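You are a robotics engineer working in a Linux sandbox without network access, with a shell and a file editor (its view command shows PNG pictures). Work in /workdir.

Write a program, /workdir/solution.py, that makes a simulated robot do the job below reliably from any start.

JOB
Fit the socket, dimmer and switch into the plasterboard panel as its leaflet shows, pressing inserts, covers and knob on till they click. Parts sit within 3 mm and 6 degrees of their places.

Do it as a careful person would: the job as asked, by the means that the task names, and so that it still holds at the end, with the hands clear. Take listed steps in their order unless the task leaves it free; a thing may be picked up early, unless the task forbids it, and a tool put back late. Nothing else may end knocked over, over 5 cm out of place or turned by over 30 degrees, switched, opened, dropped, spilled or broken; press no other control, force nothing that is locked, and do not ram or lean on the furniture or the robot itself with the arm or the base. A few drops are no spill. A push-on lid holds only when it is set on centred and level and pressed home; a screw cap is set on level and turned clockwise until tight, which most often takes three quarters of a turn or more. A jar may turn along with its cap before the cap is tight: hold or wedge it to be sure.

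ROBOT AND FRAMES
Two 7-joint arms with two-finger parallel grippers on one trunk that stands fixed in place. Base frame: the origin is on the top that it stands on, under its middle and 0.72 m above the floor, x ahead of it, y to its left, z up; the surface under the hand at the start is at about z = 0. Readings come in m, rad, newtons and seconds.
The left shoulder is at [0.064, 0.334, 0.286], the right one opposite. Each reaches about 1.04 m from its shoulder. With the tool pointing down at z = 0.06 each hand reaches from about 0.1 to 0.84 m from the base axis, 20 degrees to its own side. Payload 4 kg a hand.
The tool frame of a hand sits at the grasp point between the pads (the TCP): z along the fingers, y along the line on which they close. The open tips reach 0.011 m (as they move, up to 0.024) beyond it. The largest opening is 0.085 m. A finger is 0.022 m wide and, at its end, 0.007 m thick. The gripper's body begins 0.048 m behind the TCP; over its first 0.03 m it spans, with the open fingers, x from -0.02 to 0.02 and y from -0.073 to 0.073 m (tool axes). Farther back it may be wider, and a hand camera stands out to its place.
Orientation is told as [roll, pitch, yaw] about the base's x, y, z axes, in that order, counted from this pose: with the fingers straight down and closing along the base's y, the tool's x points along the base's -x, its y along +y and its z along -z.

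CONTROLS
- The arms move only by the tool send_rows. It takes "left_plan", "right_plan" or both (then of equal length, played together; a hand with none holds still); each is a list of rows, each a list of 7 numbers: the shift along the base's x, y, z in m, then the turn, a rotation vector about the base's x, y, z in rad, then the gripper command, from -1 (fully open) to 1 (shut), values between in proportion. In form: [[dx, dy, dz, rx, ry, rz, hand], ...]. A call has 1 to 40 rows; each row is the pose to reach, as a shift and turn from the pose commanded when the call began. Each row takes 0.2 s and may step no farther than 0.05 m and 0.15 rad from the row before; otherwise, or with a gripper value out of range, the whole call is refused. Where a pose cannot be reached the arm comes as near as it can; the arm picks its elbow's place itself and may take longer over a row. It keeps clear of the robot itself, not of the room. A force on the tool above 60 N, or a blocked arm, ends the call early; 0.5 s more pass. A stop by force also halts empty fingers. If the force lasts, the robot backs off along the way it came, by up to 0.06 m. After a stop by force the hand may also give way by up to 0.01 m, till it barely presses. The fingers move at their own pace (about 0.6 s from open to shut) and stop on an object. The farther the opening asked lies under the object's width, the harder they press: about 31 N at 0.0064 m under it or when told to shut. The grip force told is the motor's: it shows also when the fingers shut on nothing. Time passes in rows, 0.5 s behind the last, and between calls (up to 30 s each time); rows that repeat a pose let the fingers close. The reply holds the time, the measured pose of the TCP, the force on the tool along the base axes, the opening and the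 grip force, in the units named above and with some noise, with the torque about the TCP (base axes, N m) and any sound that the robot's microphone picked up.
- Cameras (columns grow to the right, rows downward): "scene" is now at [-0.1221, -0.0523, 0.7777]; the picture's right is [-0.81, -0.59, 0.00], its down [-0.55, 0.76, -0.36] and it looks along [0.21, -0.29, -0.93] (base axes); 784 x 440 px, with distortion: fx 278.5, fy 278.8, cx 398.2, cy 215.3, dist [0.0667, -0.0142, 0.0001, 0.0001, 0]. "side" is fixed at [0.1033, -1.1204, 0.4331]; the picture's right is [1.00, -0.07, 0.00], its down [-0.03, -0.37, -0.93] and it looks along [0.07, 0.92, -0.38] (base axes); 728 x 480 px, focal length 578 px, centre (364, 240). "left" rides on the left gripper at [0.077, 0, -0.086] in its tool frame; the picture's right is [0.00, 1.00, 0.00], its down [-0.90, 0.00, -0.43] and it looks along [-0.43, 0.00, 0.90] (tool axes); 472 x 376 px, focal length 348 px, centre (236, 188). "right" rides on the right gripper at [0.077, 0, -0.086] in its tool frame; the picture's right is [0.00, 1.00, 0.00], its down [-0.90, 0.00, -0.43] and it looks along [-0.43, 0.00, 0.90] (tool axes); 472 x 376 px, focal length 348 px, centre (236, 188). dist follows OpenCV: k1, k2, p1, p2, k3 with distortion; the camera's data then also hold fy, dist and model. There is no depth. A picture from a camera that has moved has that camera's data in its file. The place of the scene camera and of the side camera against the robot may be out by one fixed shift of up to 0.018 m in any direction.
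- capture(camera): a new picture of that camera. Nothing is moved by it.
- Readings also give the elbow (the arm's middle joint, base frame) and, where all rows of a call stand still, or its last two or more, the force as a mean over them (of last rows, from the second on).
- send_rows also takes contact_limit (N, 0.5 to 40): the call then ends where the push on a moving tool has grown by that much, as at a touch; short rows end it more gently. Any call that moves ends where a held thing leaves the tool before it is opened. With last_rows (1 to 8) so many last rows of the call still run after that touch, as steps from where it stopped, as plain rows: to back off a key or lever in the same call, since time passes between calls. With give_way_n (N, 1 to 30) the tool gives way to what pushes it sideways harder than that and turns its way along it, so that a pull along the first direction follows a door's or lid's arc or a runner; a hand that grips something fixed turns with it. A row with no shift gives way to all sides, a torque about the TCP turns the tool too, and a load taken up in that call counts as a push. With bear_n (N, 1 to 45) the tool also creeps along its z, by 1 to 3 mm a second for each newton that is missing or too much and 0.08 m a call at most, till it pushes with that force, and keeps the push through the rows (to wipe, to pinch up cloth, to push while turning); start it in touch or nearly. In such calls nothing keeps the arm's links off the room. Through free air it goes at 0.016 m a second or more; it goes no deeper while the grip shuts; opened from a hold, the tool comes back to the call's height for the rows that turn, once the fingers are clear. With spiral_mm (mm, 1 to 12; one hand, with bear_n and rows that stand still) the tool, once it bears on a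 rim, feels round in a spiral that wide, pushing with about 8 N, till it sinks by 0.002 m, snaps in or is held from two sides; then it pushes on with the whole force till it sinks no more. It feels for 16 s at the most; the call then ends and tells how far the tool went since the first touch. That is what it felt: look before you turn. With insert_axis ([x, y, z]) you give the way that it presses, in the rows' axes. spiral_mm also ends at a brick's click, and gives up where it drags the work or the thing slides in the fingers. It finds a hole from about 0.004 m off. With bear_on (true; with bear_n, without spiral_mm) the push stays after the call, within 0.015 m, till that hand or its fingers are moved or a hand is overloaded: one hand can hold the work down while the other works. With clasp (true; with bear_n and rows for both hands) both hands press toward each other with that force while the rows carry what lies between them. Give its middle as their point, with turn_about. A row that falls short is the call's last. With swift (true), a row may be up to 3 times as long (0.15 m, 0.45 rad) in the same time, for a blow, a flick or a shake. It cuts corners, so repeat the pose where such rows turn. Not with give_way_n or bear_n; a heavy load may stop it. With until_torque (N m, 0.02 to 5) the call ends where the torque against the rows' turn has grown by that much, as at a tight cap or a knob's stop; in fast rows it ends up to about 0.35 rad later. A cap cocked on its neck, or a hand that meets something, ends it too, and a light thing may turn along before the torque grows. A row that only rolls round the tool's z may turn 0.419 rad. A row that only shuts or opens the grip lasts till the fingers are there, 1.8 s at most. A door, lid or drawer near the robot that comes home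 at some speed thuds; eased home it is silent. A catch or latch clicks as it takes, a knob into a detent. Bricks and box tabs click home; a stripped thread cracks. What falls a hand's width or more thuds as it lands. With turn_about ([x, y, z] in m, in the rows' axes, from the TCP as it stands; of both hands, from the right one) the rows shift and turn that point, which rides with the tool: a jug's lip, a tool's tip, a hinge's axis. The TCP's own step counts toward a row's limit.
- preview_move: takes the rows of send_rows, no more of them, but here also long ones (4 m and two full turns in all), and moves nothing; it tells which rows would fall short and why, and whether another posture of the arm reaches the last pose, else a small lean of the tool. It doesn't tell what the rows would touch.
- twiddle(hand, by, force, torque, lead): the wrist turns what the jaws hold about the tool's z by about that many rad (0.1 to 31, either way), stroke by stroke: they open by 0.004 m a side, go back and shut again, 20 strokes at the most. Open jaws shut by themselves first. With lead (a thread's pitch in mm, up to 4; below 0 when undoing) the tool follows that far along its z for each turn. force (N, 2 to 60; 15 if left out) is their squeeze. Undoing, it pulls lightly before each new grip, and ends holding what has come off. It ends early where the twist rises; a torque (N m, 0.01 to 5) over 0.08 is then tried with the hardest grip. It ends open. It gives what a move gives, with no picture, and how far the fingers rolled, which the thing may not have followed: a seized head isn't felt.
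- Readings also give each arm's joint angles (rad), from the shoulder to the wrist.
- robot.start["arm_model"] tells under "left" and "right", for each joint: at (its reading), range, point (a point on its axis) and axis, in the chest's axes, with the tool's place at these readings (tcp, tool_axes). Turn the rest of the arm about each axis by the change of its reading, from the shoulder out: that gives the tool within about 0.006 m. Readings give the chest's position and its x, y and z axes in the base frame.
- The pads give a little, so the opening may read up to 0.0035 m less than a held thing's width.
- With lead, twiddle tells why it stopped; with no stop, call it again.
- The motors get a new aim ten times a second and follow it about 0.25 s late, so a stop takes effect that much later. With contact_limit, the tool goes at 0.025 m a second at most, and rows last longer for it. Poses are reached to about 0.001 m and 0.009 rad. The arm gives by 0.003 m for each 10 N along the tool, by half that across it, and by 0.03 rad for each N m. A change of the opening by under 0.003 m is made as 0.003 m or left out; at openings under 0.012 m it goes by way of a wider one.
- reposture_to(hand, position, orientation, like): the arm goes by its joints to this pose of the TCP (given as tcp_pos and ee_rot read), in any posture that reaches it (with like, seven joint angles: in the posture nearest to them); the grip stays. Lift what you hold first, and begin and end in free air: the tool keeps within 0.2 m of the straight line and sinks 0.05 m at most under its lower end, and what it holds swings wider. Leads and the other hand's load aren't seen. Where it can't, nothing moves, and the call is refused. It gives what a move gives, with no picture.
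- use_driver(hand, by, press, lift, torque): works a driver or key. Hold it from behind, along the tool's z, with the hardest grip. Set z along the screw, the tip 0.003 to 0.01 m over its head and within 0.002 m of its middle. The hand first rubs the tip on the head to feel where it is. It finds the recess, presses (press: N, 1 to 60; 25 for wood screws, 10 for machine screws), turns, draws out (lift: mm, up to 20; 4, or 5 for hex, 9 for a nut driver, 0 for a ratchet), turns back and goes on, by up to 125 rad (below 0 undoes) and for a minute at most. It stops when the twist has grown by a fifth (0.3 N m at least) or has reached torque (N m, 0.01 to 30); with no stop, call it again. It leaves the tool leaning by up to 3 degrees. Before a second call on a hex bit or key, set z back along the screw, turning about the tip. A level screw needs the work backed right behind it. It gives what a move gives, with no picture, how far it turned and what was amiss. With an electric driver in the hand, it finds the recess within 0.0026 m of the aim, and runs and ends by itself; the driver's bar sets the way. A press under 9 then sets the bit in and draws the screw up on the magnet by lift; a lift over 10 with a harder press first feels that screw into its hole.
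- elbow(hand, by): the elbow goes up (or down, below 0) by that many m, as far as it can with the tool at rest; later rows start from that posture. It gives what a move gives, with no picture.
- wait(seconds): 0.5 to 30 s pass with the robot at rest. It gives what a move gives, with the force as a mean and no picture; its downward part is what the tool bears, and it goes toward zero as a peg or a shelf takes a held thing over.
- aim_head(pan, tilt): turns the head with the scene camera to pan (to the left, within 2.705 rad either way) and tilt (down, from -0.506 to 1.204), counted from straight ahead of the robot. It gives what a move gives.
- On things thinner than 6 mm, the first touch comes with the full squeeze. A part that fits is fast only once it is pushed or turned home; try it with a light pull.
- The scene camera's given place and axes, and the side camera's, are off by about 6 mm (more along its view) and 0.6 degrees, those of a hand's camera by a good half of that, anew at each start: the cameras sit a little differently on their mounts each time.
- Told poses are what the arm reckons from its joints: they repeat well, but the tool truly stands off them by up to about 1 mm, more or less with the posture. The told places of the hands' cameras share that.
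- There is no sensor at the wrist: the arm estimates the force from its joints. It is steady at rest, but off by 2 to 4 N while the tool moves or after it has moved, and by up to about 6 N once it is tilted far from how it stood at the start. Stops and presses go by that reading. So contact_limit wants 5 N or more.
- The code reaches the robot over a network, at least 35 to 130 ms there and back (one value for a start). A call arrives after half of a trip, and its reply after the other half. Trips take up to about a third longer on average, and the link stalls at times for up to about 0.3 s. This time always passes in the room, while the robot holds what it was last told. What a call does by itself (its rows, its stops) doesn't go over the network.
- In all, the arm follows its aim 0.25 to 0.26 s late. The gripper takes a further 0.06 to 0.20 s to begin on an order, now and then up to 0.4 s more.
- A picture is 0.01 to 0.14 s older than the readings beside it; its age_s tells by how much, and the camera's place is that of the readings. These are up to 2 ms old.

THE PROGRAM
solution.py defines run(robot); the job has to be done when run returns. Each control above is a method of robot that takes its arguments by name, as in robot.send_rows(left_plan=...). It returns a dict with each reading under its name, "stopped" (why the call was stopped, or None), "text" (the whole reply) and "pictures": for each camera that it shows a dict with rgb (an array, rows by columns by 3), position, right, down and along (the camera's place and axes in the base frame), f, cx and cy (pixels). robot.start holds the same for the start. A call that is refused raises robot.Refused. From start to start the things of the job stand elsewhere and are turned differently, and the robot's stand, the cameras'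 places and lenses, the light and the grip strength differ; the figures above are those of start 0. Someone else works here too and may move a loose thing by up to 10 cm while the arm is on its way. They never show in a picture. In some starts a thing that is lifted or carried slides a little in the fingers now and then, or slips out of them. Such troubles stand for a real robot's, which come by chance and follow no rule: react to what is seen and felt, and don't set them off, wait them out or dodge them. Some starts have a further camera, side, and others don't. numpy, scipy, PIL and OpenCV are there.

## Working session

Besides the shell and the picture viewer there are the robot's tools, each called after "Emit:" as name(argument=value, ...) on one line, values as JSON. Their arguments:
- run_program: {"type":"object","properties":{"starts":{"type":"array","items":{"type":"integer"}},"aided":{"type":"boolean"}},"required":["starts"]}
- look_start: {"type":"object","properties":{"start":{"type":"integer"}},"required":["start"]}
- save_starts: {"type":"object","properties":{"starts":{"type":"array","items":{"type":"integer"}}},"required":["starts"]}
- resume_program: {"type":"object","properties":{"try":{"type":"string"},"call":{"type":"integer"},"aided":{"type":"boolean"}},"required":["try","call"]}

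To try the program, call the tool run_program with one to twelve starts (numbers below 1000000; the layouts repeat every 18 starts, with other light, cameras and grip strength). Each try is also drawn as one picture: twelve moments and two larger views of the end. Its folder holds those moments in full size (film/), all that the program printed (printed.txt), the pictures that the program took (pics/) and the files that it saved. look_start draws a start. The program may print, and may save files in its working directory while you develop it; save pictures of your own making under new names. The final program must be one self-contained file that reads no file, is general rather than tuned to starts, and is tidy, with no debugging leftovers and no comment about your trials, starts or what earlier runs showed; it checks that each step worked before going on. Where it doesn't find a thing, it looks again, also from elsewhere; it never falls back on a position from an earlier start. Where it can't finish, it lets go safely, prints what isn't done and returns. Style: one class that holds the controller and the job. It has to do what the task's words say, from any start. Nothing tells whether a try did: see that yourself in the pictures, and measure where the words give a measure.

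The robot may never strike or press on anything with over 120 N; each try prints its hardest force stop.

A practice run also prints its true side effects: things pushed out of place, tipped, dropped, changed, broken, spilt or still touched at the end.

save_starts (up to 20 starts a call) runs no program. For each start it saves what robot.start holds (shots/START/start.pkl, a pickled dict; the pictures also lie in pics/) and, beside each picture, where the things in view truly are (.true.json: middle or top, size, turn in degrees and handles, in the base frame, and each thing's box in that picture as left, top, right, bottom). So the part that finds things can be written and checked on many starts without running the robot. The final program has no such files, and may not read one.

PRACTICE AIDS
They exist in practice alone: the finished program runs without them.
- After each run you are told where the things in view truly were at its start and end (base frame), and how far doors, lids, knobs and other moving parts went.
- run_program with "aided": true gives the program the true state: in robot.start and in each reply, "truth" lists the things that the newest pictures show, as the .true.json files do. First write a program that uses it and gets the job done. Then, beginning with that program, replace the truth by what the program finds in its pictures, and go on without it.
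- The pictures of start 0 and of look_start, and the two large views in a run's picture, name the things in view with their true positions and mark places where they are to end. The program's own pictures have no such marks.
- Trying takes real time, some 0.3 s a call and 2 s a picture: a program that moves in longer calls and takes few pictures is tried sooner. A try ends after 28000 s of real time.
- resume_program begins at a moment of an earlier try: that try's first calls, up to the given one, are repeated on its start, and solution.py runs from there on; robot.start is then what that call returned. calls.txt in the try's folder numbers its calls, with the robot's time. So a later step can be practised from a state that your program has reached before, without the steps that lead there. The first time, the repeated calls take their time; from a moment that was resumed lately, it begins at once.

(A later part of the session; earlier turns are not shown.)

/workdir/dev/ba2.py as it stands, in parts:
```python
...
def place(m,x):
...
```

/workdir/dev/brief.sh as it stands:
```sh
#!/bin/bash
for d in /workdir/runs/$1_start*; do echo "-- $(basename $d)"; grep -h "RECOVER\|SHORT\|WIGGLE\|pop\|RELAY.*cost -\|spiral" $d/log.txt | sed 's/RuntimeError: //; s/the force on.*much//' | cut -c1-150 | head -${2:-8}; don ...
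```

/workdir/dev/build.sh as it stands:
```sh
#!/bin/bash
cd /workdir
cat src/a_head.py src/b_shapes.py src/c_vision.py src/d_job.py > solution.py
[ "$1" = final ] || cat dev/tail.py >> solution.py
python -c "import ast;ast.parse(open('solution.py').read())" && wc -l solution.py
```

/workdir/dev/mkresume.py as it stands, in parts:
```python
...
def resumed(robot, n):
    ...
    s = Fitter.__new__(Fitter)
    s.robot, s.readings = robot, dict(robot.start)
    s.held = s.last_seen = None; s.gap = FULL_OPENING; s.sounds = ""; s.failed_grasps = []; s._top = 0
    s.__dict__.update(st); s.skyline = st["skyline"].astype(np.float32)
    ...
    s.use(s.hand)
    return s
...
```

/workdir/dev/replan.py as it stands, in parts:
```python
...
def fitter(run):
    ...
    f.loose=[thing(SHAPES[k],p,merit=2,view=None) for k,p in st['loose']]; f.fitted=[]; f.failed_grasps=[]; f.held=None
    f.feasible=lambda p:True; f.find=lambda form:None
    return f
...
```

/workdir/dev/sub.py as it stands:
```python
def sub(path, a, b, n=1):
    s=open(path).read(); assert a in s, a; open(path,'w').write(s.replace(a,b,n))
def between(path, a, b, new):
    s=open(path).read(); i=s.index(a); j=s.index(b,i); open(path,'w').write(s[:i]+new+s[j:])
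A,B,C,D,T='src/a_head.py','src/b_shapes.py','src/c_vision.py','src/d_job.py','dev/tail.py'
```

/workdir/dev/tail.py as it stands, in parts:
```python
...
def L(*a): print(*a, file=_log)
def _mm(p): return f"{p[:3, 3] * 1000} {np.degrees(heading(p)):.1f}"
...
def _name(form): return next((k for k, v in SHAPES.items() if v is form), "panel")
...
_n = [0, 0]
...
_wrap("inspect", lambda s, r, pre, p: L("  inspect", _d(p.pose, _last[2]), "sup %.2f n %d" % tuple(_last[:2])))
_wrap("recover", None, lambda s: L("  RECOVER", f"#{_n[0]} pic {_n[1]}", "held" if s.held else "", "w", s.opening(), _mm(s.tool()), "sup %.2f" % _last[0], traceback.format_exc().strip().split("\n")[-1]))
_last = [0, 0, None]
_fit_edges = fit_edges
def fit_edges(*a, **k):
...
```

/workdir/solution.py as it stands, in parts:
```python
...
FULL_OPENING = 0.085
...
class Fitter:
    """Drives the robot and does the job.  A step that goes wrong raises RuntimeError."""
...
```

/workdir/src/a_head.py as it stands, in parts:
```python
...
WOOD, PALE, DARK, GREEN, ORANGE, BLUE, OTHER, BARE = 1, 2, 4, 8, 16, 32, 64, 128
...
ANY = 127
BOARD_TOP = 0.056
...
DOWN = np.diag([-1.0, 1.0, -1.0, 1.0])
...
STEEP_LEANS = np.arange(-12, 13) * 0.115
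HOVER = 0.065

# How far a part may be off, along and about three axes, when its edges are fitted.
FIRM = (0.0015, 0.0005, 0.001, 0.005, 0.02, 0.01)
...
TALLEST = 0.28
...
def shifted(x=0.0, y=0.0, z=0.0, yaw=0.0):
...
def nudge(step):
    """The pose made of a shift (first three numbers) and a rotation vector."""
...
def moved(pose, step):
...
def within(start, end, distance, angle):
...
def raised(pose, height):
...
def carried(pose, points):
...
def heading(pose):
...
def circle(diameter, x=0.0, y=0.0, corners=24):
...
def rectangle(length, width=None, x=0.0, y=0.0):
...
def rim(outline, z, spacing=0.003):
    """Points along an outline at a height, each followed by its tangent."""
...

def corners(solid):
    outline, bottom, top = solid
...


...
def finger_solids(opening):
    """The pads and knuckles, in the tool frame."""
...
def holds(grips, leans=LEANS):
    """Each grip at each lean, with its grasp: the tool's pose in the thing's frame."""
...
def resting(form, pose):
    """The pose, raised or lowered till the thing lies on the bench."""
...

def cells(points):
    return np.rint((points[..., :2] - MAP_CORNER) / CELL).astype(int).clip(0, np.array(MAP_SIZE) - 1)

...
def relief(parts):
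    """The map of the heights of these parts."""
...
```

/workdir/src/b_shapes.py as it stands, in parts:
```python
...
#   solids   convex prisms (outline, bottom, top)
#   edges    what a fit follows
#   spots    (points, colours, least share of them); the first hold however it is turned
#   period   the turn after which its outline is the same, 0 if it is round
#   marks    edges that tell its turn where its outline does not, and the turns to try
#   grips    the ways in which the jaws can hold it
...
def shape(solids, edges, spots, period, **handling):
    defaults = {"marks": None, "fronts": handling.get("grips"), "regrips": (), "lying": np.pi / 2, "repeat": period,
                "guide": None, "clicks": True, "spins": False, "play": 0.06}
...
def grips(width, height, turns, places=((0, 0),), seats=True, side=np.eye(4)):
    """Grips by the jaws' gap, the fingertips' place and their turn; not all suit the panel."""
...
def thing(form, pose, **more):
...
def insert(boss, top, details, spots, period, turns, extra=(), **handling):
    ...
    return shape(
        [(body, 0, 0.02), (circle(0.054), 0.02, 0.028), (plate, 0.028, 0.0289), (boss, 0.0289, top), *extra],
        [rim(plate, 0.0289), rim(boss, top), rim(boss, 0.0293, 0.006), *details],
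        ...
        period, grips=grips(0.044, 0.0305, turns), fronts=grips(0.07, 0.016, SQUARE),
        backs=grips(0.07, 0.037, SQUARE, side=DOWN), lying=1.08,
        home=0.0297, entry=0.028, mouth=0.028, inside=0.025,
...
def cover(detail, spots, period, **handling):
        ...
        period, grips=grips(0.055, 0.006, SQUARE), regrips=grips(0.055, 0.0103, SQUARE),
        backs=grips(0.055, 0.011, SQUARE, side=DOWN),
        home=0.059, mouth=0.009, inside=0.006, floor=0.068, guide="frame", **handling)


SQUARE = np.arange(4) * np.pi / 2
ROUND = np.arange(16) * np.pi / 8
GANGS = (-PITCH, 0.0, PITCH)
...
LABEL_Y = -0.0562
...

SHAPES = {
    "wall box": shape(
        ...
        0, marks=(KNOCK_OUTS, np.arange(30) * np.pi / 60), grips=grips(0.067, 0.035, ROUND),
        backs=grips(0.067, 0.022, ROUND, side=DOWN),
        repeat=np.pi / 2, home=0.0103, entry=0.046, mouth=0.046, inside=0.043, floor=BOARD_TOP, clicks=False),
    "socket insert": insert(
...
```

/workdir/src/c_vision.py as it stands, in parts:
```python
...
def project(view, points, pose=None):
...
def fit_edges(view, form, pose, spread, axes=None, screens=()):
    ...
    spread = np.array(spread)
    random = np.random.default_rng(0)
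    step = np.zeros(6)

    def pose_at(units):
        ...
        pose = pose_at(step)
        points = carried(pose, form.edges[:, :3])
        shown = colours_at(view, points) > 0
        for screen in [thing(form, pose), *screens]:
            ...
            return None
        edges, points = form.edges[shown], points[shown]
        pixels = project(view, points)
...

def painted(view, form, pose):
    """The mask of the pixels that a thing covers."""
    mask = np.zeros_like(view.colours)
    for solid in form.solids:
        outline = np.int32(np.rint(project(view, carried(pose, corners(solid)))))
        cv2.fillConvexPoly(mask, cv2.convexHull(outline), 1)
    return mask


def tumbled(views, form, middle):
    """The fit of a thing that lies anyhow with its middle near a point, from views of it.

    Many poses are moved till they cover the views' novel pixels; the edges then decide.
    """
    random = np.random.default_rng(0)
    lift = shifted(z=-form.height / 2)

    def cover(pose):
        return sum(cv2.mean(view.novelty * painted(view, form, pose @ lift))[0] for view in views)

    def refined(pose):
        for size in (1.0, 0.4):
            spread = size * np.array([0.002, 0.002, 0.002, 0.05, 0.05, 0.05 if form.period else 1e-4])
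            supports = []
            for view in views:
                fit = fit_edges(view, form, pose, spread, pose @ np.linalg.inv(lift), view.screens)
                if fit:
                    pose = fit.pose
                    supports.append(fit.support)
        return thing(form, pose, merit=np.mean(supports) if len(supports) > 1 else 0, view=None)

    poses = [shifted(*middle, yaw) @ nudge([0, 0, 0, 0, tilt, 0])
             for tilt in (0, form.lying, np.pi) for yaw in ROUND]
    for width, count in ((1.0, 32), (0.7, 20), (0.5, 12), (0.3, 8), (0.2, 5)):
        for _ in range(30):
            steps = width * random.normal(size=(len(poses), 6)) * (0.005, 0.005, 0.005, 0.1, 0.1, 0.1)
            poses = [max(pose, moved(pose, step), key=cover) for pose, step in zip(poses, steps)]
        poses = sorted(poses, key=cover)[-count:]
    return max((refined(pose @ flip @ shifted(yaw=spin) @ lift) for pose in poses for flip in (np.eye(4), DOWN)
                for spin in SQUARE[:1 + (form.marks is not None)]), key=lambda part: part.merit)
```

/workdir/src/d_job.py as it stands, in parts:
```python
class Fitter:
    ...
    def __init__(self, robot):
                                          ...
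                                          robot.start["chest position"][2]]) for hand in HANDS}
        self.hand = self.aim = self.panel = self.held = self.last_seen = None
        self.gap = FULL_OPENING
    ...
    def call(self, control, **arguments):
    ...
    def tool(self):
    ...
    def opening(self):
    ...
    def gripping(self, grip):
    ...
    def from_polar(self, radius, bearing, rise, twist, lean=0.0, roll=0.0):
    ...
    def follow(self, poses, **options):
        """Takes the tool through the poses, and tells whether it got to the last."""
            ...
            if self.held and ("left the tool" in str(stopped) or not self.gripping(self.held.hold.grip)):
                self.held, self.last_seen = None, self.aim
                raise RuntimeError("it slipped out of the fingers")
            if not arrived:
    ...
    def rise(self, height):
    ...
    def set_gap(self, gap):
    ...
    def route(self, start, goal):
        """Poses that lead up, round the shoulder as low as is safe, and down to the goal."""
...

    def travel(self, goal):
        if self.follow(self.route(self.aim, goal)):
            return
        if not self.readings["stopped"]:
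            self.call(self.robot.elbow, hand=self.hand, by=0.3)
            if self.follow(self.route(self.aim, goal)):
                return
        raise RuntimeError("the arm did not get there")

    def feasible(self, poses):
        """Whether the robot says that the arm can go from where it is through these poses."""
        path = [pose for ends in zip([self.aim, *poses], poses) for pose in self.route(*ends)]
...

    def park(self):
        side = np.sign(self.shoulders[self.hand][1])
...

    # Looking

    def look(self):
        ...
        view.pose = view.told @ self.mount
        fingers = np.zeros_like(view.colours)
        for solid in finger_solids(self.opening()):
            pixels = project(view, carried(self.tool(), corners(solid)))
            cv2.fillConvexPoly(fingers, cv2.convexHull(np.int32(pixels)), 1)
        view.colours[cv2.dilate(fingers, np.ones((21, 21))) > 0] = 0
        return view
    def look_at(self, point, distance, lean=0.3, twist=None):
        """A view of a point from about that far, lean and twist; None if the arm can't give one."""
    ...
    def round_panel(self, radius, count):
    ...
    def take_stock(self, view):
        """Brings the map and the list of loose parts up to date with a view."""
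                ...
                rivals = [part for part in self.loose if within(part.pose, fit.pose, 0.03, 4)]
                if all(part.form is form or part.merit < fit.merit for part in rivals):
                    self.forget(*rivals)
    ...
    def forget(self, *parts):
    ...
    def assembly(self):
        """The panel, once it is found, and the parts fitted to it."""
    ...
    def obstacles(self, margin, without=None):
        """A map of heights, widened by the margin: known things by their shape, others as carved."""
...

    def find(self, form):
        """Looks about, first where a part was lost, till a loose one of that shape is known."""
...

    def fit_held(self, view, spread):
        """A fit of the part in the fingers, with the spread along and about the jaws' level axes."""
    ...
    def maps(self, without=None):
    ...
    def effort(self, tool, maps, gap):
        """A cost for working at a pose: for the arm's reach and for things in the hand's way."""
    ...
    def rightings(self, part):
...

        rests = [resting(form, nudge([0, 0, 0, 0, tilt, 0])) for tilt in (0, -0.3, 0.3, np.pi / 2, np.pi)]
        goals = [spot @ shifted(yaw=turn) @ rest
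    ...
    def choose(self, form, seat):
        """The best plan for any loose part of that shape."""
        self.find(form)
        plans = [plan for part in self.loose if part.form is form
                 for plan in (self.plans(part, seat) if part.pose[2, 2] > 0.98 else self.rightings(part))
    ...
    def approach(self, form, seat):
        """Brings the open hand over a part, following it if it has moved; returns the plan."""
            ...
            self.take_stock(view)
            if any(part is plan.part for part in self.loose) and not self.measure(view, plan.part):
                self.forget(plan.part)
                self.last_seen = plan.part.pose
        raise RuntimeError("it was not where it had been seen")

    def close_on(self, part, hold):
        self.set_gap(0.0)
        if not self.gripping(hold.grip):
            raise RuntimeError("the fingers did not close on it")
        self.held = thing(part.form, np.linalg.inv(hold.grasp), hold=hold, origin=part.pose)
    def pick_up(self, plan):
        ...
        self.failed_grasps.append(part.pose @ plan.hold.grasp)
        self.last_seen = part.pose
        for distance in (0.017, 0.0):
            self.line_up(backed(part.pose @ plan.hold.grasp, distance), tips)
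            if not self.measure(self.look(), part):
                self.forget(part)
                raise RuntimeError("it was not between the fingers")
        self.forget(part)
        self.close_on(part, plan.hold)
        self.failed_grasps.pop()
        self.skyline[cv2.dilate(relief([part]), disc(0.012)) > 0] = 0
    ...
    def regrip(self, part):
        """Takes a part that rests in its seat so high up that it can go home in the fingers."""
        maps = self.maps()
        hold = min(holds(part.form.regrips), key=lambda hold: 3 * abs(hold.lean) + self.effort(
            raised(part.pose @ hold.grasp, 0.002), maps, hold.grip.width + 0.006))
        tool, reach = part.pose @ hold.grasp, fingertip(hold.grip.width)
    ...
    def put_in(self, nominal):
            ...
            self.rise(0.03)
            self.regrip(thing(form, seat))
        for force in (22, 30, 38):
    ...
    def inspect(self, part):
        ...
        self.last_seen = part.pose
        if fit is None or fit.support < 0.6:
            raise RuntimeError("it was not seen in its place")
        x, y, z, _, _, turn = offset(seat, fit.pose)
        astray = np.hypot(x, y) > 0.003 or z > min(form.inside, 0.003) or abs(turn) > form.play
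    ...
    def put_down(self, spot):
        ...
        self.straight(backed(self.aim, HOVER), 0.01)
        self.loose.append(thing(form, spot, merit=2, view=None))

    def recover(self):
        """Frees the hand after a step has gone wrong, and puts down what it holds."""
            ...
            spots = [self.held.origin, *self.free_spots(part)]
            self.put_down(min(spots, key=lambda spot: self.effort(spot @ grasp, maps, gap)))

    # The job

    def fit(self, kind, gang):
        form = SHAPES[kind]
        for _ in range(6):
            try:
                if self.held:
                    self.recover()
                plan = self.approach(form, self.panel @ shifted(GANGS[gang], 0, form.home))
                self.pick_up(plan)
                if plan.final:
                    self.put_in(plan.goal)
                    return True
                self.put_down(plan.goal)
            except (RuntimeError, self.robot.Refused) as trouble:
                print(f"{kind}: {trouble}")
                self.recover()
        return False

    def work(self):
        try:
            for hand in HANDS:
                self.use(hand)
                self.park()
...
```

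```bash
cd /workdir && cp -r src /tmp/src_before_fallen && python - <<'E'
exec(open('dev/sub.py').read())
# ---- head
sub(A,"HOVER = 0.065\n","HOVER = 0.065\nPARKED = (-0.6, 0.1, 0.0, 1.7, 0.0, 1.35, 0.0)\n")
sub(A,'''def cells(points):''','''def standing(pose):
    """Whether a thing at that pose stands on its feet on the bench."""
    return pose[2, 2] > 0.998 and pose[2, 3] < 0.003


def middle_of(form, pose):
    return pose @ shifted(z=form.height / 2)


def cells(points):''')
# ---- shapes
sub(B,'''#   edges    what a fit follows
''','''#   edges    what a fit follows
#   under    more edges, for when it has fallen over
#   lying    its tilt when it lies on its side
''')
sub(B,'''defaults = {"marks": None, ''','''defaults = {"under": np.empty((0, 6)), "marks": None, ''')
sub(B,'''lying=1.08,''','''lying=1.04,
        under=np.vstack([rim(body, 0.002), rim(rectangle(0.036), 0)]),''')
sub(B,'''[(body, 0, 0.02), (circle(0.054)''','''[(rectangle(0.036), 0, 0.002), (body, 0.002, 0.02), (circle(0.054)''')
sub(B,'''        backs=grips(0.055, 0.011, SQUARE, side=DOWN),
''','''        backs=grips(0.055, 0.011, SQUARE, side=DOWN),
        under=np.vstack([rim(face, 0, 0.005), rim(rectangle(0.045), 0)]),
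''')
sub(B,'''        backs=grips(0.067, 0.022, ROUND, side=DOWN),
''','''        backs=grips(0.067, 0.022, ROUND, side=DOWN), under=rim(circle(0.0675, corners=48), 0.003),
''')
sub(B,'''SHAPES = {''','''PLAIN_BOARD = SimpleNamespace(solids=[(rectangle(0.294, 0.134), BOARD_TOP, BOARD_TOP)])
HOLES_AND_LABELS = SimpleNamespace(solids=[
    (outline, BOARD_TOP, BOARD_TOP) for x in GANGS
    for outline in (circle(0.072, x), rectangle(0.064, 0.019, x, LABEL_Y))])

SHAPES = {''')
# ---- vision
sub(C,'''    random = np.random.default_rng(0)
    step = np.zeros(6)
''','''    outline = form.edges if pose[2, 2] > 0.9 else np.vstack([form.edges, form.under])
    random = np.random.default_rng(0)
    step = np.zeros(6)
''')
sub(C,"points = carried(pose, form.edges[:, :3])\n        shown","points = carried(pose, outline[:, :3])\n        shown")
sub(C,"edges, points = form.edges[shown], points[shown]","edges, points = outline[shown], points[shown]")
s=open(C).read(); s=s[:s.index('def painted(')]
s+='''def painted(view, form, pose):
    """The mask of the pixels that a thing covers."""
    mask = np.zeros_like(view.colours)
    for solid in form.solids:
        outline = np.int32(np.rint(project(view, carried(pose, corners(solid)))))
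        cv2.fillConvexPoly(mask, cv2.convexHull(outline), 1)
    return mask


def behind(view, heights):
    """The mask of the pixels that look onto something in a map of heights."""
    rows, columns = np.indices(view.colours.shape)
    rays = np.dstack([(np.dstack([columns, rows]) - view.centre) / view.focal, np.ones(rows.shape)])
    rays, eye = rays @ view.pose[:3, :3].T, view.pose[:3, 3]
    rays = rays / np.minimum(rays[..., 2:], -0.01)
    spots = [(cells(eye + rays * (level - eye[2])), level) for level in np.arange(0, eye[2], 0.01)]
    return np.any([heights[spot[..., 0], spot[..., 1]] > level + 0.003 for spot, level in spots], axis=0)


def most_novel(views, form, points):
    """The point round which the views show the most novel pixels, and the share of these."""
    shares = np.zeros(len(points))
    for view in views:
        distance = np.linalg.norm(points.mean(axis=0) - view.pose[:3, 3])
        size = 0.4 * np.ptp(form.edges[:, 1]) * view.focal[0] / distance
        blurred = cv2.GaussianBlur(np.pad(view.novelty[1:-1, 1:-1].clip(0), 1), (0, 0), size)
        columns, rows = np.rint(project(view, points)).astype(int).T
        inside = (0 <= rows) & (rows < len(blurred)) & (0 <= columns) & (columns < blurred.shape[1])
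        shares[inside] += blurred[rows[inside], columns[inside]] / len(views)
    return points[shares.argmax()], shares.max()


def silhouettes(views, form, point):
    """Poses, however turned, with the middle near a point, that best cover the novel pixels."""
    random = np.random.default_rng(0)
    lift = shifted(z=-form.height / 2)

    def scored(pose):
        masks = [painted(view, form, pose @ lift) for view in views]
        return sum(view.novelty[mask > 0].sum() for view, mask in zip(views, masks)), pose

    field = [scored(shifted(*point, yaw) @ nudge([0, 0, 0, 0, tilt, 0]))
             for tilt in (0, form.lying, np.pi) for yaw in ROUND]
    for width, count in ((1.0, 32), (0.7, 20), (0.5, 12), (0.3, 8), (0.2, 5)):
        for _ in range(30):
            steps = width * random.normal(size=(len(field), 6)) * np.repeat([0.005, 0.1], 3)
            field = [max(old, scored(moved(old[1], step)), key=lambda entry: entry[0])
                     for old, step in zip(field, steps)]
        field = sorted(field, key=lambda entry: entry[0])[-count:]
    return [pose @ flip @ shifted(yaw=turn) @ lift for _, pose in field for flip in (np.eye(4), DOWN)
            for turn in (SQUARE[:2] if form.period == np.pi else [0])]


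def fit_views(views, form, pose, screens):
    """A thing fitted to the edges in several views; its merit is how many more were found than not."""
    for size in (1.0, 0.4, 0.1):
        spread = size * np.array([0.002, 0.002, 0.002, 0.05, 0.05, 0.05 if form.period else 1e-4])
        fits = []
        for view in views:
            fit = fit_edges(view, form, pose, spread, middle_of(form, pose), screens)
            if fit and fit.support:
                pose = fit.pose
                fits.append(fit)
    found, shown = (sum(len(fit.points) / fit.support ** power for fit in fits) for power in (0, 1))
    return thing(form, pose, merit=found - 3 * (shown - found), view=None)
'''
open(C,'w').write(s)
# ---- job
sub(D,"self.held = self.last_seen = None","self.held = self.lost = None")
sub(D,'''                self.held, self.last_seen = None, self.aim
''','''                self.held, self.lost = None, self.aim
''')
between(D,"    def travel(","    def feasible(",'''    def travel(self, goal):
        if self.follow(self.route(self.aim, goal)):
            return
        if not self.readings["stopped"]:
            self.rise(max(TALLEST + 0.05 - self.aim[2, 3], 0))
            self.unwind()
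            if self.follow(self.route(self.aim, goal)):
                return
        raise RuntimeError("the arm did not get there")

''')
between(D,"    def park(","    # Looking",'''    def parking_pose(self):
        return self.from_polar(0.34, 0.6 * np.sign(self.shoulders[self.hand][1]), TALLEST + 0.07, 0)

    def unwind(self):
        """From high up, goes by the joints to the parking pose, with the elbow up and the wrist plain."""
        pose = self.parking_pose()
        self.call(self.robot.reposture_to, hand=self.hand, position=pose[:3, 3].tolist(),
                  orientation=[0, 0, float(heading(pose))], like=list(PARKED))
        self.aim = self.tool()

    def park(self):
        self.travel(self.parking_pose())
        if abs(np.subtract(self.readings[f"{self.hand}_joint angles"], PARKED))[1:].max() > 1.2:
            self.unwind()

''')
sub(D,'''        fingers = np.zeros_like(view.colours)
        for solid in finger_solids(self.opening()):
            pixels = project(view, carried(self.tool(), corners(solid)))
            cv2.fillConvexPoly(fingers, cv2.convexHull(np.int32(pixels)), 1)
''','''        fingers = painted(view, SimpleNamespace(solids=finger_solids(self.opening())), self.tool())
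''')
sub(D,'''                if all(part.form is form or part.merit < fit.merit for part in rivals):''','''                if all(standing(part.pose) and (part.form is form or part.merit < fit.merit) for part in rivals):''')
between(D,"    def find(self","    def fit_held(",'''    def mark_novelty(self, view):
        """Marks each pixel: 1 if it shows something unknown, below 0 if it shows bench or board."""
        known = behind(view, self.obstacles(0.004)) & ~painted(view, PLAIN_BOARD, self.panel) > 0
        for part in [thing(HOLES_AND_LABELS, self.panel), *self.fitted, *self.loose]:
            known |= cv2.dilate(painted(view, part.form, part.pose), np.ones((5, 5))) > 0
        shows = [view.colours & colours > 0 for colours in (BARE | GREEN, WOOD, ANY)]
        view.novelty = np.float32(np.select([shows[0], shows[1], shows[2] & ~known], [-1, -0.2, 1]))

    def new_in(self, view, form):
        """Takes stock from a view, but returns the poses of new parts of that shape instead of listing them."""
        before = list(self.loose)
        self.take_stock(view)
        new = [part for part in self.loose
               if part.form is form and not any(within(part.pose, old.pose, 0.02, 4) for old in before)]
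        self.forget(*new)
        return [part.pose for part in new]

    def search(self, form, place, seat):
        """Looks round a place for a part that may lie anyhow, and lists it as loose."""
        view = self.look_at(place, 0.38)
        if view is None:
            return
        guesses = self.new_in(view, form)
        self.mark_novelty(view)
        points = place + lattice(np.arange(-0.24, 0.25, 0.008), [0.0])
        points[:, 2] = relief(self.assembly())[tuple(cells(points).T)] + form.height / 2
        point, share = most_novel([view], form, points)
        if guesses:
            point = middle_of(form, guesses[0])[:3, 3]
        elif share < 0.2:
            if not within(shifted(*place), seat * (1, 1, 0, 1), 0.05, 4):
                return
            point = seat[:3, 3]
        angles = ((0.0, -1.8), (0.45, -0.8), (0.0, 0.6), (0.45, 1.8))
        views = [view for view in (self.look_at(point, 0.25, *angle) for angle in angles) if view]
        self.park()
        for view in views:
            guesses += self.new_in(view, form)
            self.mark_novelty(view)
        point, _ = most_novel(views, form, point + lattice(*[np.arange(-0.032, 0.033, 0.004)] * 2))
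        guesses += [*silhouettes(views, form, point), seat, raised(seat, 0.006)]
        parts = [fit_views(views, form, pose, self.assembly() + self.loose) for pose in guesses]
        best = max(parts, key=lambda part: part.merit * (resting(form, part.pose)[2, 3] < part.pose[2, 3] + 0.003))
        if best.merit > 0:
            self.loose.append(thing(form, best.pose, merit=2, view=None))

    def find(self, form, seat):
        """Looks about, first where a part was lost, till a loose one of that shape is known."""
        if self.lost is not None:
            place, self.lost = self.lost[:3, 3] * (1, 1, 0), None
            self.park()
            self.search(form, place, seat)
        places = [self.panel[:3, 3], *self.round_panel(0.22, 7), *self.round_panel(0.42, 10)]
        while not any(part.form is form for part in self.loose):
            if not places:
                raise RuntimeError("it was not found")
            self.search(form, places.pop(0), seat)

    def measure(self, view, part):
        """Corrects the pose of a loose part from a view, and tells whether the view shows it."""
        level = (0.0003, 0.002, 0.002) if standing(part.pose) else (0.0015, 0.02, 0.02)
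        spread = (0.002, 0.002, *level, 0.03 if part.form.period else 1e-4)
        fit = fit_edges(view, part.form, part.pose, spread, screens=self.assembly())
        if fit is None or fit.support < 0.55:
            self.forget(part)
            self.lost = part.pose
            return False
        part.pose, part.view = fit.pose, view
        return True

''')
sub(A,'''def corners(solid):''','''def lattice(steps, heights):
    return np.array(list(itertools.product(steps, steps, heights)))


def corners(solid):''')
sub(D,"        self.find(form)\n","        self.find(form, seat)\n")
sub(D,'''            if any(part is plan.part for part in self.loose) and not self.measure(view, plan.part):
                self.forget(plan.part)
                self.last_seen = plan.part.pose
''','''            if any(part is plan.part for part in self.loose):
                self.measure(view, plan.part)
''')
sub(D,"        self.last_seen = part.pose\n        for distance","        for distance")
sub(D,'''                self.forget(part)
                raise RuntimeError("it was not between the fingers")
        self.forget(part)
''','''                raise RuntimeError("it was not between the fingers")
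''')
sub(D,'''        self.set_gap(0.0)
        if not self.gripping(hold.grip):
            raise''','''        self.forget(part)
        self.set_gap(0.0)
        if not self.gripping(hold.grip):
            self.lost = part.pose
            raise''')
sub(D,'''        maps = self.maps()
        hold = min(holds(part.form.regrips)''','''        maps = self.maps()
        self.loose.append(part)
        hold = min(holds(part.form.regrips)''')
sub(D,"self.regrip(thing(form, seat))","self.regrip(thing(form, seat, merit=2, view=None))")
sub(D,'''        self.last_seen = part.pose
        if fit is None or fit.support < 0.6:
''','''        if fit is None or fit.support < 0.6:
            self.lost = part.pose
''')
sub(D,'''        self.loose.append(thing(form, spot, merit=2, view=None))
''','''        if standing(spot):
            self.loose.append(thing(form, spot, merit=2, view=None))
        else:
            self.lost = spot
''')
sub(D,"for tilt in (0, -0.3, 0.3, np.pi / 2, np.pi)]","for tilt in (0, -0.3, 0.3, side, np.pi)]")
sub(D,"        rests = [resting(","        side = form.lying if part.pose[2, 2] > -0.4 else np.pi / 2\n        rests = [resting(")
between(D,"    def fit(self, kind","    def work(",'''    def fit(self, kind, gang):
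        """Fits one part, starting afresh after each trouble, and tells whether it is in place."""
        form, troubled = SHAPES[kind], False
        for _ in range(9):
            try:
                if troubled:
                    self.recover()
                    troubled = False
                plan = self.approach(form, self.panel @ shifted(GANGS[gang], 0, form.home))
                self.pick_up(plan)
                if plan.final:
                    self.put_in(plan.goal)
                    return True
                self.put_down(plan.goal)
            except (RuntimeError, self.robot.Refused) as trouble:
                print(f"{kind}: {trouble}")
                troubled = True
        self.recover()
        return False

''')
sub(D,'''            self.put_down(min(spots, key=lambda spot: self.effort(spot @ grasp, maps, gap)))
''','''            self.put_down(min(spots, key=lambda spot: self.effort(spot @ grasp, maps, gap)))
        self.park()
''')
sub(T,'"sup %.2f" % _last[0], traceback.format_exc().strip().split("\\n")[-1]))','"sup %.2f" % _last[0], _said[-1:]))\n_said = []\n_print = print\ndef print(*a, **k):\n    if "file" not in k: _said.append(" ".join(map(str, a)))\n    _print(*a, **k)\n_wrap("unwind", None, lambda s: L("  UNWIND", np.round(s.readings[s.hand + "_joint angles"], 1)))\ndef _search(s, r, pre, form, place, seat):\n    L("  SEARCH", _name(form), place * 1000, f"#{pre[0]}-{_n[0]}", [(_mm(p.pose), "tilt %.2f" % np.arccos(min(p.pose[2, 2], 1))) for p in s.loose if p.form is form and not any(p is q for q in pre[1])], "merits", sorted(_merits)[::-1][:5]); _merits.clear()\n_wrap("search", _search, lambda s, *a: (_n[0], list(s.loose)))\n_merits = []\n_fit_views = fit_views\ndef fit_views(*a):\n    r = _fit_views(*a); _merits.append((round(r.merit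), round(float(np.arccos(np.clip(r.pose[2, 2], -1, 1))), 1))); return r')
sub('dev/mkresume.py','s.last_seen','s.lost')
sub('dev/replan.py','f.find=lambda form:None','f.find=lambda form,seat:None')
sub('dev/brief.sh','RECOVER\\|','RECOVER\\|SEARCH\\|UNWIND\\|')
E
grep -n "last_seen" src/*.py dev/tail.py dev/inject.py; sed -n 1,40p dev/inject.py; dev/build.sh
```

```text
_lower_in = Fitter.lower_in
def _inj(s, seat):
    k = _name(s.held.form)
    if k == "socket insert": seat = seat @ shifted(yaw=-0.07)
    if k == "frame": seat = seat @ shifted(0.001, -0.0012)
    if k == "dimmer cover": seat = seat @ shifted(0.0012, 0.001)
    if k == "switch rocker": seat = seat @ shifted(-0.0028, 0.001)
    return _lower_in(s, seat)
Fitter.lower_in = _inj
1455 solution.py
```

```bash
cd /workdir && python - <<'E'
exec(open('dev/sub.py').read())
sub(D,"if not within(shifted(*place), seat * (1, 1, 0, 1), 0.05, 4):","if np.linalg.norm((place - seat[:3, 3])[:2]) > 0.05:")
sub(D,"known = behind(view, self.obstacles(0.004)) & ~painted(view, PLAIN_BOARD, self.panel) > 0","known = behind(view, self.obstacles(0.004)) & (painted(view, PLAIN_BOARD, self.panel) == 0)")
E
cat > dev/drops.py <<'E'

_sight = Fitter.sight
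_dropped = set()
def _drop(s, seat):
    n = len(s.fitted)
    if n in _dropped or n not in DROPS:
        return _sight(s, seat)
    _dropped.add(n)
    rng = np.random.default_rng(int(abs(s.panel[0, 3]) * 1e5) + n)
    path = s.route(s.aim, raised(seat, s.held.form.entry + 0.018) @ np.linalg.inv(s.held.pose))
    path = [p for p in path if p[2, 3] > 0.09] or path
    far = [np.linalg.norm(p[:2, 3] - s.aim[:2, 3]) for p in path]
    pose = path[int(np.argmin(np.abs(np.array(far) - rng.uniform(*SHARE) * far[-1])))]
    maps = s.maps()
    options = [pose @ nudge([0, 0, 0, 0, t, 0]) for t in rng.permutation(np.arange(-9, 10) * 0.1) if abs(t) >= TILT] + [pose]
    pose = next((p for p in options if s.effort(p, maps, 0.085) < 1 and s.feasible([p])), pose)
    s.travel(pose)
    L("  DROP", _name(s.held.form), _mm(s.tool() @ s.held.pose), "tilt %.2f" % np.arccos(np.clip((s.tool() @ s.held.pose)[2, 2], -1, 1)))
    s.held, s.lost = None, s.aim
    s.set_gap(FULL_OPENING)
    raise RuntimeError("dropped on purpose")
Fitter.sight = _drop
E
dev/build.sh; echo 'DROPS, SHARE, TILT = (0, 3, 4, 5, 7, 8, 9, 10), (0.0, 0.3), 0.6' >> solution.py; cat dev/drops.py >> solution.py
```

```text
1455 solution.py
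```

Emit:
run_program(starts=[9,14])

```text
start 9: the program ran to its end; ended at 1181 s after 546 calls; force stops 0; side effects: gang socket on the floor; picture: runs/029_start9/film.png
truly, at the start (base frame, m): wall box middle [0.149, -0.064, 0.024], turned -121.0 degrees; wall box middle [0.277, -0.059, 0.024], turned -111.0 degrees; wall box middle [0.413, -0.004, 0.024], turned -113.0 degrees; triple frame middle [0.436, -0.274, 0.006], turned -106.0 degrees; socket insert middle [0.516, -0.481, 0.02], turned -106.0 degrees; dimmer insert middle [0.148, -0.511, 0.028], turned -119.0 degrees; switch insert middle [0.315, -0.532, 0.02], turned -101.0 degrees; socket cover middle [0.113, 0.061, 0.007], turned -119.0 degrees; dimmer cover middle [0.168, -0.633, 0.007], turned -102.0 degrees; switch rocker middle [0.31, 0.039, 0.007], turned -98.0 degrees; dimmer knob middle [0.371, -0.652, 0.008], turned -104.0 degrees; panel leaflet middle [0.629, -0.173, 0.133], turned -89.0 degrees; worn stator middle [0.34, 0.155, 0.05], turned -90.0 degrees; wing nut middle [0.43, 0.17, 0.012], turned -120.0 degrees; new stator middle [0.24, 0.16, 0.05], turned -90.0 degrees; wing nut middle [0.43, 0.245, 0.012], turned -70.0 degrees
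truly, at the end (base frame, m): wall box middle [0.26, -0.351, 0.034], turned -90.0 degrees; wall box middle [0.26, -0.279, 0.034], turned -89.0 degrees; wall box middle [0.26, -0.208, 0.034], turned -89.0 degrees; triple frame middle [0.436, -0.274, 0.006], turned -106.0 degrees; socket insert middle [0.365, -0.916, -0.7], turned -150.0 degrees; dimmer insert middle [0.148, -0.511, 0.028], turned -119.0 degrees; switch insert middle [0.315, -0.532, 0.02], turned -101.0 degrees; socket cover middle [0.113, 0.061, 0.007], turned -119.0 degrees; dimmer cover middle [0.168, -0.633, 0.007], turned -102.0 degrees; switch rocker middle [0.316, 0.04, 0.007], turned -91.0 degrees; dimmer knob middle [0.371, -0.652, 0.008], turned -104.0 degrees; scrap tray middle [0.275, 0.545, 0.018], turned -90.0 degrees; outlet flange middle [0.405, 0.375, 0.027], turned -87.0 degrees; pump leaflet middle [0.649, 0.335, 0.133], turned -90.0 degrees; wing nut middle [0.43, 0.245, 0.012], turned -70.0 degrees
wall box: dropped on purpose
socket insert: dropped on purpose
socket insert: it was not found
socket insert: it was not found
socket insert: it was not found
socket insert: it was not found
socket insert: it was not found
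socket insert: it was not found
socket insert: it was not found
socket insert: it was not found
Not fitted: socket insert, dimmer insert, switch insert, frame, socket cover, dimmer cover, switch rocker, knob

start 14: the program ran to its end; ended at 1404 s after 597 calls; force stops 0; side effects: none; picture: runs/029_start14/film.png
truly, at the start (base frame, m): wall box middle [0.122, -0.167, 0.024], turned -54.0 degrees; wall box middle [0.239, -0.073, 0.024], turned -101.0 degrees; wall box middle [0.407, -0.035, 0.024], turned -76.0 degrees; triple frame middle [0.383, -0.213, 0.006], turned -96.0 degrees; socket insert middle [0.484, -0.533, 0.02], turned -83.0 degrees; dimmer insert middle [0.123, -0.485, 0.028], turned -85.0 degrees; switch insert middle [0.325, -0.481, 0.02], turned -98.0 degrees; socket cover middle [0.1, -0.026, 0.007], turned -73.0 degrees; dimmer cover middle [0.182, -0.575, 0.007], turned -92.0 degrees; switch rocker middle [0.388, 0.067, 0.007], turned -118.0 degrees; dimmer knob middle [0.31, -0.605, 0.008], turned -115.0 degrees; panel leaflet middle [0.595, -0.217, 0.133], turned -94.0 degrees; worn stator middle [0.34, 0.155, 0.05], turned -90.0 degrees; wing nut middle [0.43, 0.17, 0.012], turned -120.0 degrees; new stator middle [0.24, 0.16, 0.05], turned -90.0 degrees
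truly, at the end (base frame, m): wall box middle [0.26, -0.208, 0.034], turned -88.0 degrees; wall box middle [0.26, -0.35, 0.034], turned -89.0 degrees; triple frame middle [0.383, -0.213, 0.006], turned -96.0 degrees; socket insert middle [0.26, -0.209, 0.05], turned 90.0 degrees; dimmer insert middle [0.26, -0.28, 0.057], turned -90.0 degrees; switch insert middle [0.528, -0.577, 0.02], turned -33.0 degrees; socket cover middle [0.1, -0.026, 0.007], turned -73.0 degrees; dimmer cover middle [0.182, -0.58, 0.007], turned -89.0 degrees; switch rocker middle [0.388, 0.067, 0.007], turned -118.0 degrees; dimmer knob middle [0.31, -0.605, 0.008], turned -115.0 degrees; scrap tray middle [0.275, 0.545, 0.018], turned -90.0 degrees; outlet flange middle [0.405, 0.375, 0.027], turned -87.0 degrees; pump leaflet middle [0.649, 0.335, 0.133], turned -90.0 degrees; wing nut middle [0.43, 0.245, 0.012], turned -70.0 degrees
wall box: dropped on purpose
socket insert: dropped on purpose
socket insert: it slipped out of the fingers
dimmer insert: dropped on purpose
switch insert: it slipped out of the fingers
switch insert: the arm did not get there
switch insert: the arm did not get there
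switch insert: the arm did not get there
switch insert: the arm did not get there
switch insert: the arm did not get there
switch insert: the arm did not get there
Not fitted: switch insert, frame, socket cover, dimmer cover, switch rocker, knob
```

```bash
cd /workdir; grep -v "travel\|measure\|held \|drift\|contact_limit" runs/029_start9/log.txt | cut -c1-230 | head -24; echo; grep -v "measure\|held \|drift\|contact_limit" runs/029_start14/log.txt | grep -v travel | cut -c1-260 | sed -n 3,90p
```

```text
calibrated right 10 [ 259.7 -280.3    0. ] -90.0 [3.7 0.8 1.2] [-1.  0. -5.]
loose [('wall box', 413.0, -4.0), ('wall box', 276.0, -60.0), ('socket cover', 112.0, 60.0), ('switch rocker', 309.0, 39.0), ('wall box', 149.0, -65.0), ('dimmer cover', 168.0, -633.0), ('socket insert', 516.0, -481.0), ('dimmer i
== start ('wall box', 0)
  plan wall box [276.3 -59.8  -0.1] 69.0 cost 0.11 turn 135 lean -0.07 final
  plan wall box [276.1 -59.8  -0.1] 69.0 cost -0.19 turn 135 lean -0.07 final
  DROP wall box [ 247.9 -100.2   88.4] 64.7 tilt 0.70
  RECOVER #53 pic 14  w 0.0853 [278.7 -84.2 127.9] -152.7 sup 1.00 ['wall box: dropped on purpose']
  SEARCH wall box [279.  -83.9   0. ] #57-73 [('[412.7  -4.1  -0.2] 69.0', 'tilt 0.00'), ('[146.3 -65.   -0.1] 60.0', 'tilt 0.00'), ('[242.5  18.4  -0.4] 156.8', 'tilt 0.01')] merits [(589, 0.0), (586, 0.0), (586, 0.0), (585, 0.0)
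  plan wall box [412.7  -4.1  -0.2] 69.0 cost 0.11 turn 158 lean -0.07 final
  plan wall box [412.8  -4.1  -0.3] 66.0 cost -0.19 turn 158 lean -0.07 final
  lower_in True [ 0.3  0.5 11.8] [ 2. -0. -5.]
  inspect [-0.2 -0.2 -0.2] [ 2.  2. -1.] sup 1.00 n 144
== ('wall box', 0) True t=211 #95
== start ('wall box', 1)
  plan wall box [242.5  18.4  -0.4] 156.8 cost 0.23 turn 23 lean -0.14 final
  plan wall box [242.5  18.1  -0.2] 6.0 cost -0.07 turn 180 lean -0.14 final
  lower_in True [-0.1  0.7 11.5] [-3. -0. -1.]
  inspect [-0.1 -0.5 -0. ] [ 1. -1.  3.] sup 0.99 n 143
== ('wall box', 1) True t=247 #120
== start ('wall box', 2)
  plan wall box [146.3 -65.   -0.1] 60.0 cost 0.30 turn 90 lean -0.14 final
  plan wall box [146.2 -65.1  -0.1] 60.0 cost -0.00 turn 90 lean -0.14 final
  lower_in True [-0.3 -0.1 12.2] [-1. -1. -2.]
  inspect [-0.4 -0.3 -0.3] [ 2. -2.  1.] sup 1.00 n 144

== start ('wall box', 0)
  plan wall box [406.8 -34.8  -0. ] 15.0 cost 0.11 turn -135 lean -0.07 final
  plan wall box [238.5 -73.3  -0. ] 78.0 cost 0.11 turn 158 lean -0.07 final
  plan wall box [238.6 -73.2  -0.1] 78.0 cost -0.19 turn 158 lean -0.07 final
  DROP wall box [221.2 -98.   52.9] 74.2 tilt 0.60
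  RECOVER #54 pic 15  w 0.0852 [238.6 -72.8  95.8] -124.7 sup 0.99 ['wall box: dropped on purpose']
  SEARCH wall box [239.3 -72.4   0. ] #58-74 [('[ 121.7 -166.5   -0.1] 36.0', 'tilt 0.00'), ('[224.1 -67.4  -0.6] 15.0', 'tilt 0.01')] merits [(592, 0.0), (592, 0.0), (592, 0.0), (592, 0.0), (592, 0.0)]
  plan wall box [224.1 -67.4  -0.6] 15.0 cost 0.11 turn -135 lean -0.07 final
  plan wall box [224.1 -67.4  -0.3] 15.0 cost -0.19 turn -135 lean -0.07 final
  lower_in True [ 0.4 -0.3 11. ] [ 3. -5.  4.]
  inspect [-0.6 -0.5 -0.2] [ 2.  5. -1.] sup 0.99 n 143
== ('wall box', 0) True t=207 #94
== start ('wall box', 1)
  plan wall box [ 121.7 -166.5   -0.1] 36.0 cost 0.42 turn -158 lean -0.28 final
  plan wall box [ 121.4 -166.9   -0.2] 33.0 cost 0.12 turn -158 lean -0.28 final
  lower_in True [ 0.1 -0.4 12.3] [ 3.  7. -3.]
  inspect [-0.4 -0.  -0.1] [ 2. -0.  4.] sup 0.99 n 143
== ('wall box', 1) True t=241 #120
== start ('wall box', 2)
  plan wall box [460.  -29.9  -0.3] 9.0 cost 1.82 turn -23 lean -0.28 ('RELAY', '[234.9 -41.1   0. ] 9.0')
  plan wall box [460.5 -30.   -0.4] 9.0 cost 1.52 turn -23 lean -0.28 ('RELAY', '[234.9 -41.1   0. ] 9.0')
  plan wall box [234.9 -41.1   0. ] 9.0 cost 0.26 turn 180 lean -0.14 final
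  plan wall box [232.8 -40.6  -0.4] 3.0 cost -0.04 turn 180 lean -0.14 final
  lower_in True [ 0.1  0.1 12.1] [-3. -2.  6.]
  inspect [ 0.2  0.3 -0.4] [ 1.  1. -0.] sup 1.00 n 144
== ('wall box', 2) True t=313 #165
== start ('socket insert', 0)
  plan socket insert [ 484.  -532.6   -0. ] 97.4 cost 0.12 turn 90 lean -0.07 final
  plan socket insert [ 483.9 -532.7   -0.2] 97.5 cost -0.18 turn 90 lean -0.07 final
  DROP socket insert [ 514.7 -510.2  279.6] 96.5 tilt 0.60
   #181 t=334 {} z=324.3 tip=309.8 F [2.0, -1.0, 1.8] w 0.0852 None thud
  RECOVER #181 pic 41  w 0.0852 [ 485.7 -512.7  324.3] -173.1 sup 0.94 ['socket insert: dropped on purpose']
  UNWIND [-1.7  0.4 -1.5  1.7  0.4  1.4 -0.4]
  SEARCH socket insert [ 486.1 -513.3    0. ] #185-202 [('[ 454.  -335.3   39.8] 87.5', 'tilt 3.14')] merits [(277, 3.1), (269, 3.1), (269, 3.1), (265, 3.1), (265, 3.1)]
  plan socket insert [ 454.  -335.3   39.8] 87.5 cost 10.63 turn -90 lean 0.35 ('RELAY', '[210.1 -45.   40.1] -137.5')
  plan socket insert [ 454.2 -335.3   40.2] 87.5 cost 10.32 turn -90 lean 0.35 ('RELAY', '[210.1 -45.   40.1] -137.5')
  RECOVER #218 pic 49  w 0.0496 [ 448.8 -336.1   52.4] 177.2 sup 0.74 ['socket insert: it slipped out of the fingers']
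  SEARCH socket insert [ 448.8 -336.1    0. ] #222-238 [('[ 455.9 -336.1   39.8] 87.1', 'tilt 3.14')] merits [(296, 3.1), (292, 3.1), (292, 3.1), (292, 3.1), (288, 3.1)]
  plan socket insert [ 455.9 -336.1   39.8] 87.1 cost 10.62 turn -90 lean 0.35 ('RELAY', '[210.1 -45.   40.1] -137.9')
  plan socket insert [ 456.4 -336.    39.9] 87.2 cost 10.33 turn -90 lean 0.35 ('RELAY', '[210.1 -45.   40.1] -137.8')
  SEARCH socket insert [210.1 -45.    0. ] #258-274 [('[210.  -44.7  39.7] -137.8', 'tilt 3.13')] merits [(448, 3.1), (448, 3.1), (448, 3.1), (448, 3.1), (444, 3.1)]
  plan socket insert [210.  -44.7  39.7] -137.8 cost 1.79 turn -90 lean -0.69 ('RELAY', '[ 414.6 -626.9   35. ] -77.4')
  plan socket insert [209.4 -44.3  40.8] -138.0 cost 1.49 turn -90 lean -0.69 ('RELAY', '[ 414.6 -626.9   35. ] -77.5')
  UNWIND [ 0.6  0.1  1.3  1.7 -0.1  1.4  0.2]
  SEARCH socket insert [ 414.6 -626.9    0. ] #294-310 [('[ 401.2 -626.4   15.4] 172.5', 'tilt 1.02')] merits [(381, 1.0), (377, 1.0), (373, 1.0), (369, 1.0), (365, 1.0)]
  plan socket insert [ 401.2 -626.4   15.4] 172.5 cost 0.15 turn -0 lean 0.58 ('RELAY', '[400.  -37.3   0. ] -142.5')
  plan socket insert [ 400.2 -626.6   15.6] 173.0 cost -0.15 turn -0 lean 0.58 ('RELAY', '[400.  -37.3   0. ] -142.0')
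  plan socket insert [400.  -37.3   0. ] -142.0 cost 0.13 turn -0 lean -0.07 final
  plan socket insert [400.1 -37.6  -0.3] 128.5 cost -0.19 turn 90 lean -0.07 final
  lower_in True [-0.4 -0.2  1.1] [-1. -3. -5.]
  inspect [-0.5 -0.3 -0.6] [-0.  2. -6.] sup 0.95 n 162
== ('socket insert', 0) True t=761 #353
== start ('dimmer insert', 1)
  plan dimmer insert [ 123.3 -485.2   -0. ] 4.6 cost 1.69 turn 90 lean -0.28 ('RELAY', '[ 420.  -556.9    0. ] 4.6')
  plan dimmer insert [ 124.  -484.9   -0.1] 4.5 cost 1.39 turn 90 lean -0.28 ('RELAY', '[ 420.  -556.9    0. ] 4.5')
  plan dimmer insert [ 420.  -556.9    0. ] 4.5 cost 0.22 turn 180 lean -0.14 final
  plan dimmer insert [ 420.  -557.3   -0.1] 5.0 cost -0.08 turn 180 lean -0.14 final
  DROP dimmer insert [ 457.  -532.3   64.1] 4.5 tilt 0.80
  RECOVER #386 pic 85  w 0.0852 [ 420.7 -534.9  103.9] -175.5 sup 0.90 ['dimmer insert: dropped on purpose']
  SEARCH dimmer insert [ 420.9 -535.     0. ] #390-406 [('[ 468.7 -528.5   -0.6] 67.1', 'tilt 0.00')] merits [(600, 0.0), (600, 0.0), (596, 0.0), (596, 0.0), (596, 0.0)]
  plan dimmer insert [ 468.7 -528.5   -0.6] 67.1 cost 0.21 turn 90 lean -0.14 final
  plan dimmer insert [ 468.5 -528.3   -0.3] 67.1 cost -0.09 turn 90 lean -0.14 final
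  lower_in True [0.2 0.1 1.7] [-1.  3.  4.]
  inspect [-0.7  0.1 -0.7] [ 7.  2. -2.] sup 1.00 n 159
== ('dimmer insert', 1) True t=901 #434
== start ('switch insert', 2)
  plan switch insert [ 325.4 -480.2    0.1] 81.8 cost 0.56 turn 90 lean -0.14 final
  plan switch insert [ 325.2 -480.4   -0.2] 82.0 cost 0.26 turn 90 lean -0.14 final
  RECOVER #452 pic 98  w 0.0056 [ 316.6 -476.   113.4] 172.7 sup 0.87 ['switch insert: it slipped out of the fingers']
  SEARCH switch insert [ 316.6 -476.     0. ] #456-472 [('[ 197.5 -507.5   39.8] 12.5', 'tilt 3.14')] merits [(348, 3.1), (348, 3.1), (344, 3.1), (344, 3.1), (340, 3.1)]
  plan switch insert [ 197.5 -507.5   39.8] 12.5 cost 2.70 turn -90 lean -0.23 ('RELAY', '[ 401.1 -473.9   38.4] 57.5')
  plan switch insert [ 197.4 -506.4   39.3] 12.3 cost 2.40 turn -90 lean -0.23 ('RELAY', '[ 401.1 -473.9   38.4] 57.3')
  SEARCH switch insert [ 401.1 -473.9    0. ] #493-509 [('[ 401.7 -474.5   39.5] -122.8', 'tilt 3.14')] merits [(456, 3.1), (452, 3.1), (452, 3.1), (448, 3.1), (448, 3.1)]
  plan switch insert [ 401.7 -474.5   39.5] -122.8 cost 2.64 turn 90 lean 0.00 ('RELAY', '[ 527.7 -577.    38.4] -122.8')
  plan switch insert [ 401.4 -474.5   39.7] -122.8 cost 2.34 turn 90 lean 0.00 ('RELAY', '[ 527.7 -577.    38.4] -122.8')
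  SEARCH switch insert [ 527.7 -577.     0. ] #526-542 [('[ 528.4 -576.4   39.6] -122.7', 'tilt 3.14')] merits [(420, 3.1), (416, 3.1), (0, 0.0), (0, 0.0), (-679, 0.0)]
  plan switch insert [ 528.4 -576.4   39.6] -122.7 cost 1.63 turn 90 lean 0.92 ('RELAY', '[ 459.9 -554.8   35. ] 117.7')
   SHORT [-12.7   4.7 -11.4] [-4.  0. -3.] [0.22, -0.36, -0.04, -0.21, 0.92, 0.0] [-0.953, 1.098, -0.84, 2.529, 2.662, 1.414, -2.482] F [2.5, -0.3, 2.0] ht joints allow a turn about the tool's z of: [1.571, -5.585] | chest position: [-0.0002, -0.0001, 0.2857] 
  UNWIND [-1.7  0.5 -1.8  2.2  1.6  0.8 -1.6]
   SHORT [-9.8  3.7 -8.6] [-2.  1. -7.] [0.22, -0.36, -0.04, -0.21, 0.92, 0.0] [-1.175, 1.73, -1.491, 2.532, 2.634, 1.902, -1.719] F [3.4, -0.1, 0.9] ts allow a turn about the tool's z of: [1.571, -5.061] | chest position: [-0.0002, -0.0001, 0.2857] | chest ax
  RECOVER #547 pic 119  w 0.0852 [ 484.1 -545.3   69.4] 147.7 sup -1.00 ['switch insert: the arm did not get there']
  UNWIND [-1.5  0.8 -1.9  1.7  0.8  1.8 -1. ]
  plan switch insert [ 528.4 -576.4   39.6] -122.7 cost 1.63 turn 90 lean 0.92 ('RELAY', '[ 459.9 -554.8   35. ] 117.7')
   SHORT [-15.6   6.1 -14.7] [ 5. -4.  0.] [0.22, -0.36, -0.04, -0.21, 0.92, 0.0] [-0.665, 0.888, -0.412, 2.529, -0.353, -1.222, 0.288] F [2.5, -0.9, 0.2] ht joints allow a turn about the tool's z of: [4.712, -2.793] | chest position: [-0.0002, -0.0001, 0.2857
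  UNWIND [-0.8 -0.  -0.4  2.2 -1.7 -0.2  1.6]
   SHORT [-9.6  3.4 -8.2] [-1.  3.  1.] [0.22, -0.36, -0.04, -0.21, 0.92, 0.0] [-1.169, 1.731, -1.485, 2.532, 2.637, 1.911, -1.73] F [1.5, -1.3, 1.4] ts allow a turn about the tool's z of: [1.571, -5.061] | chest position: [-0.0002, -0.0001, 0.2857] | chest ax
  RECOVER #556 pic 119  w 0.0852 [ 483.9 -545.    69. ] 147.2 sup -1.00 ['switch insert: the arm did not get there']
  UNWIND [-1.5  0.8 -1.9  1.7  0.8  1.8 -1. ]
```

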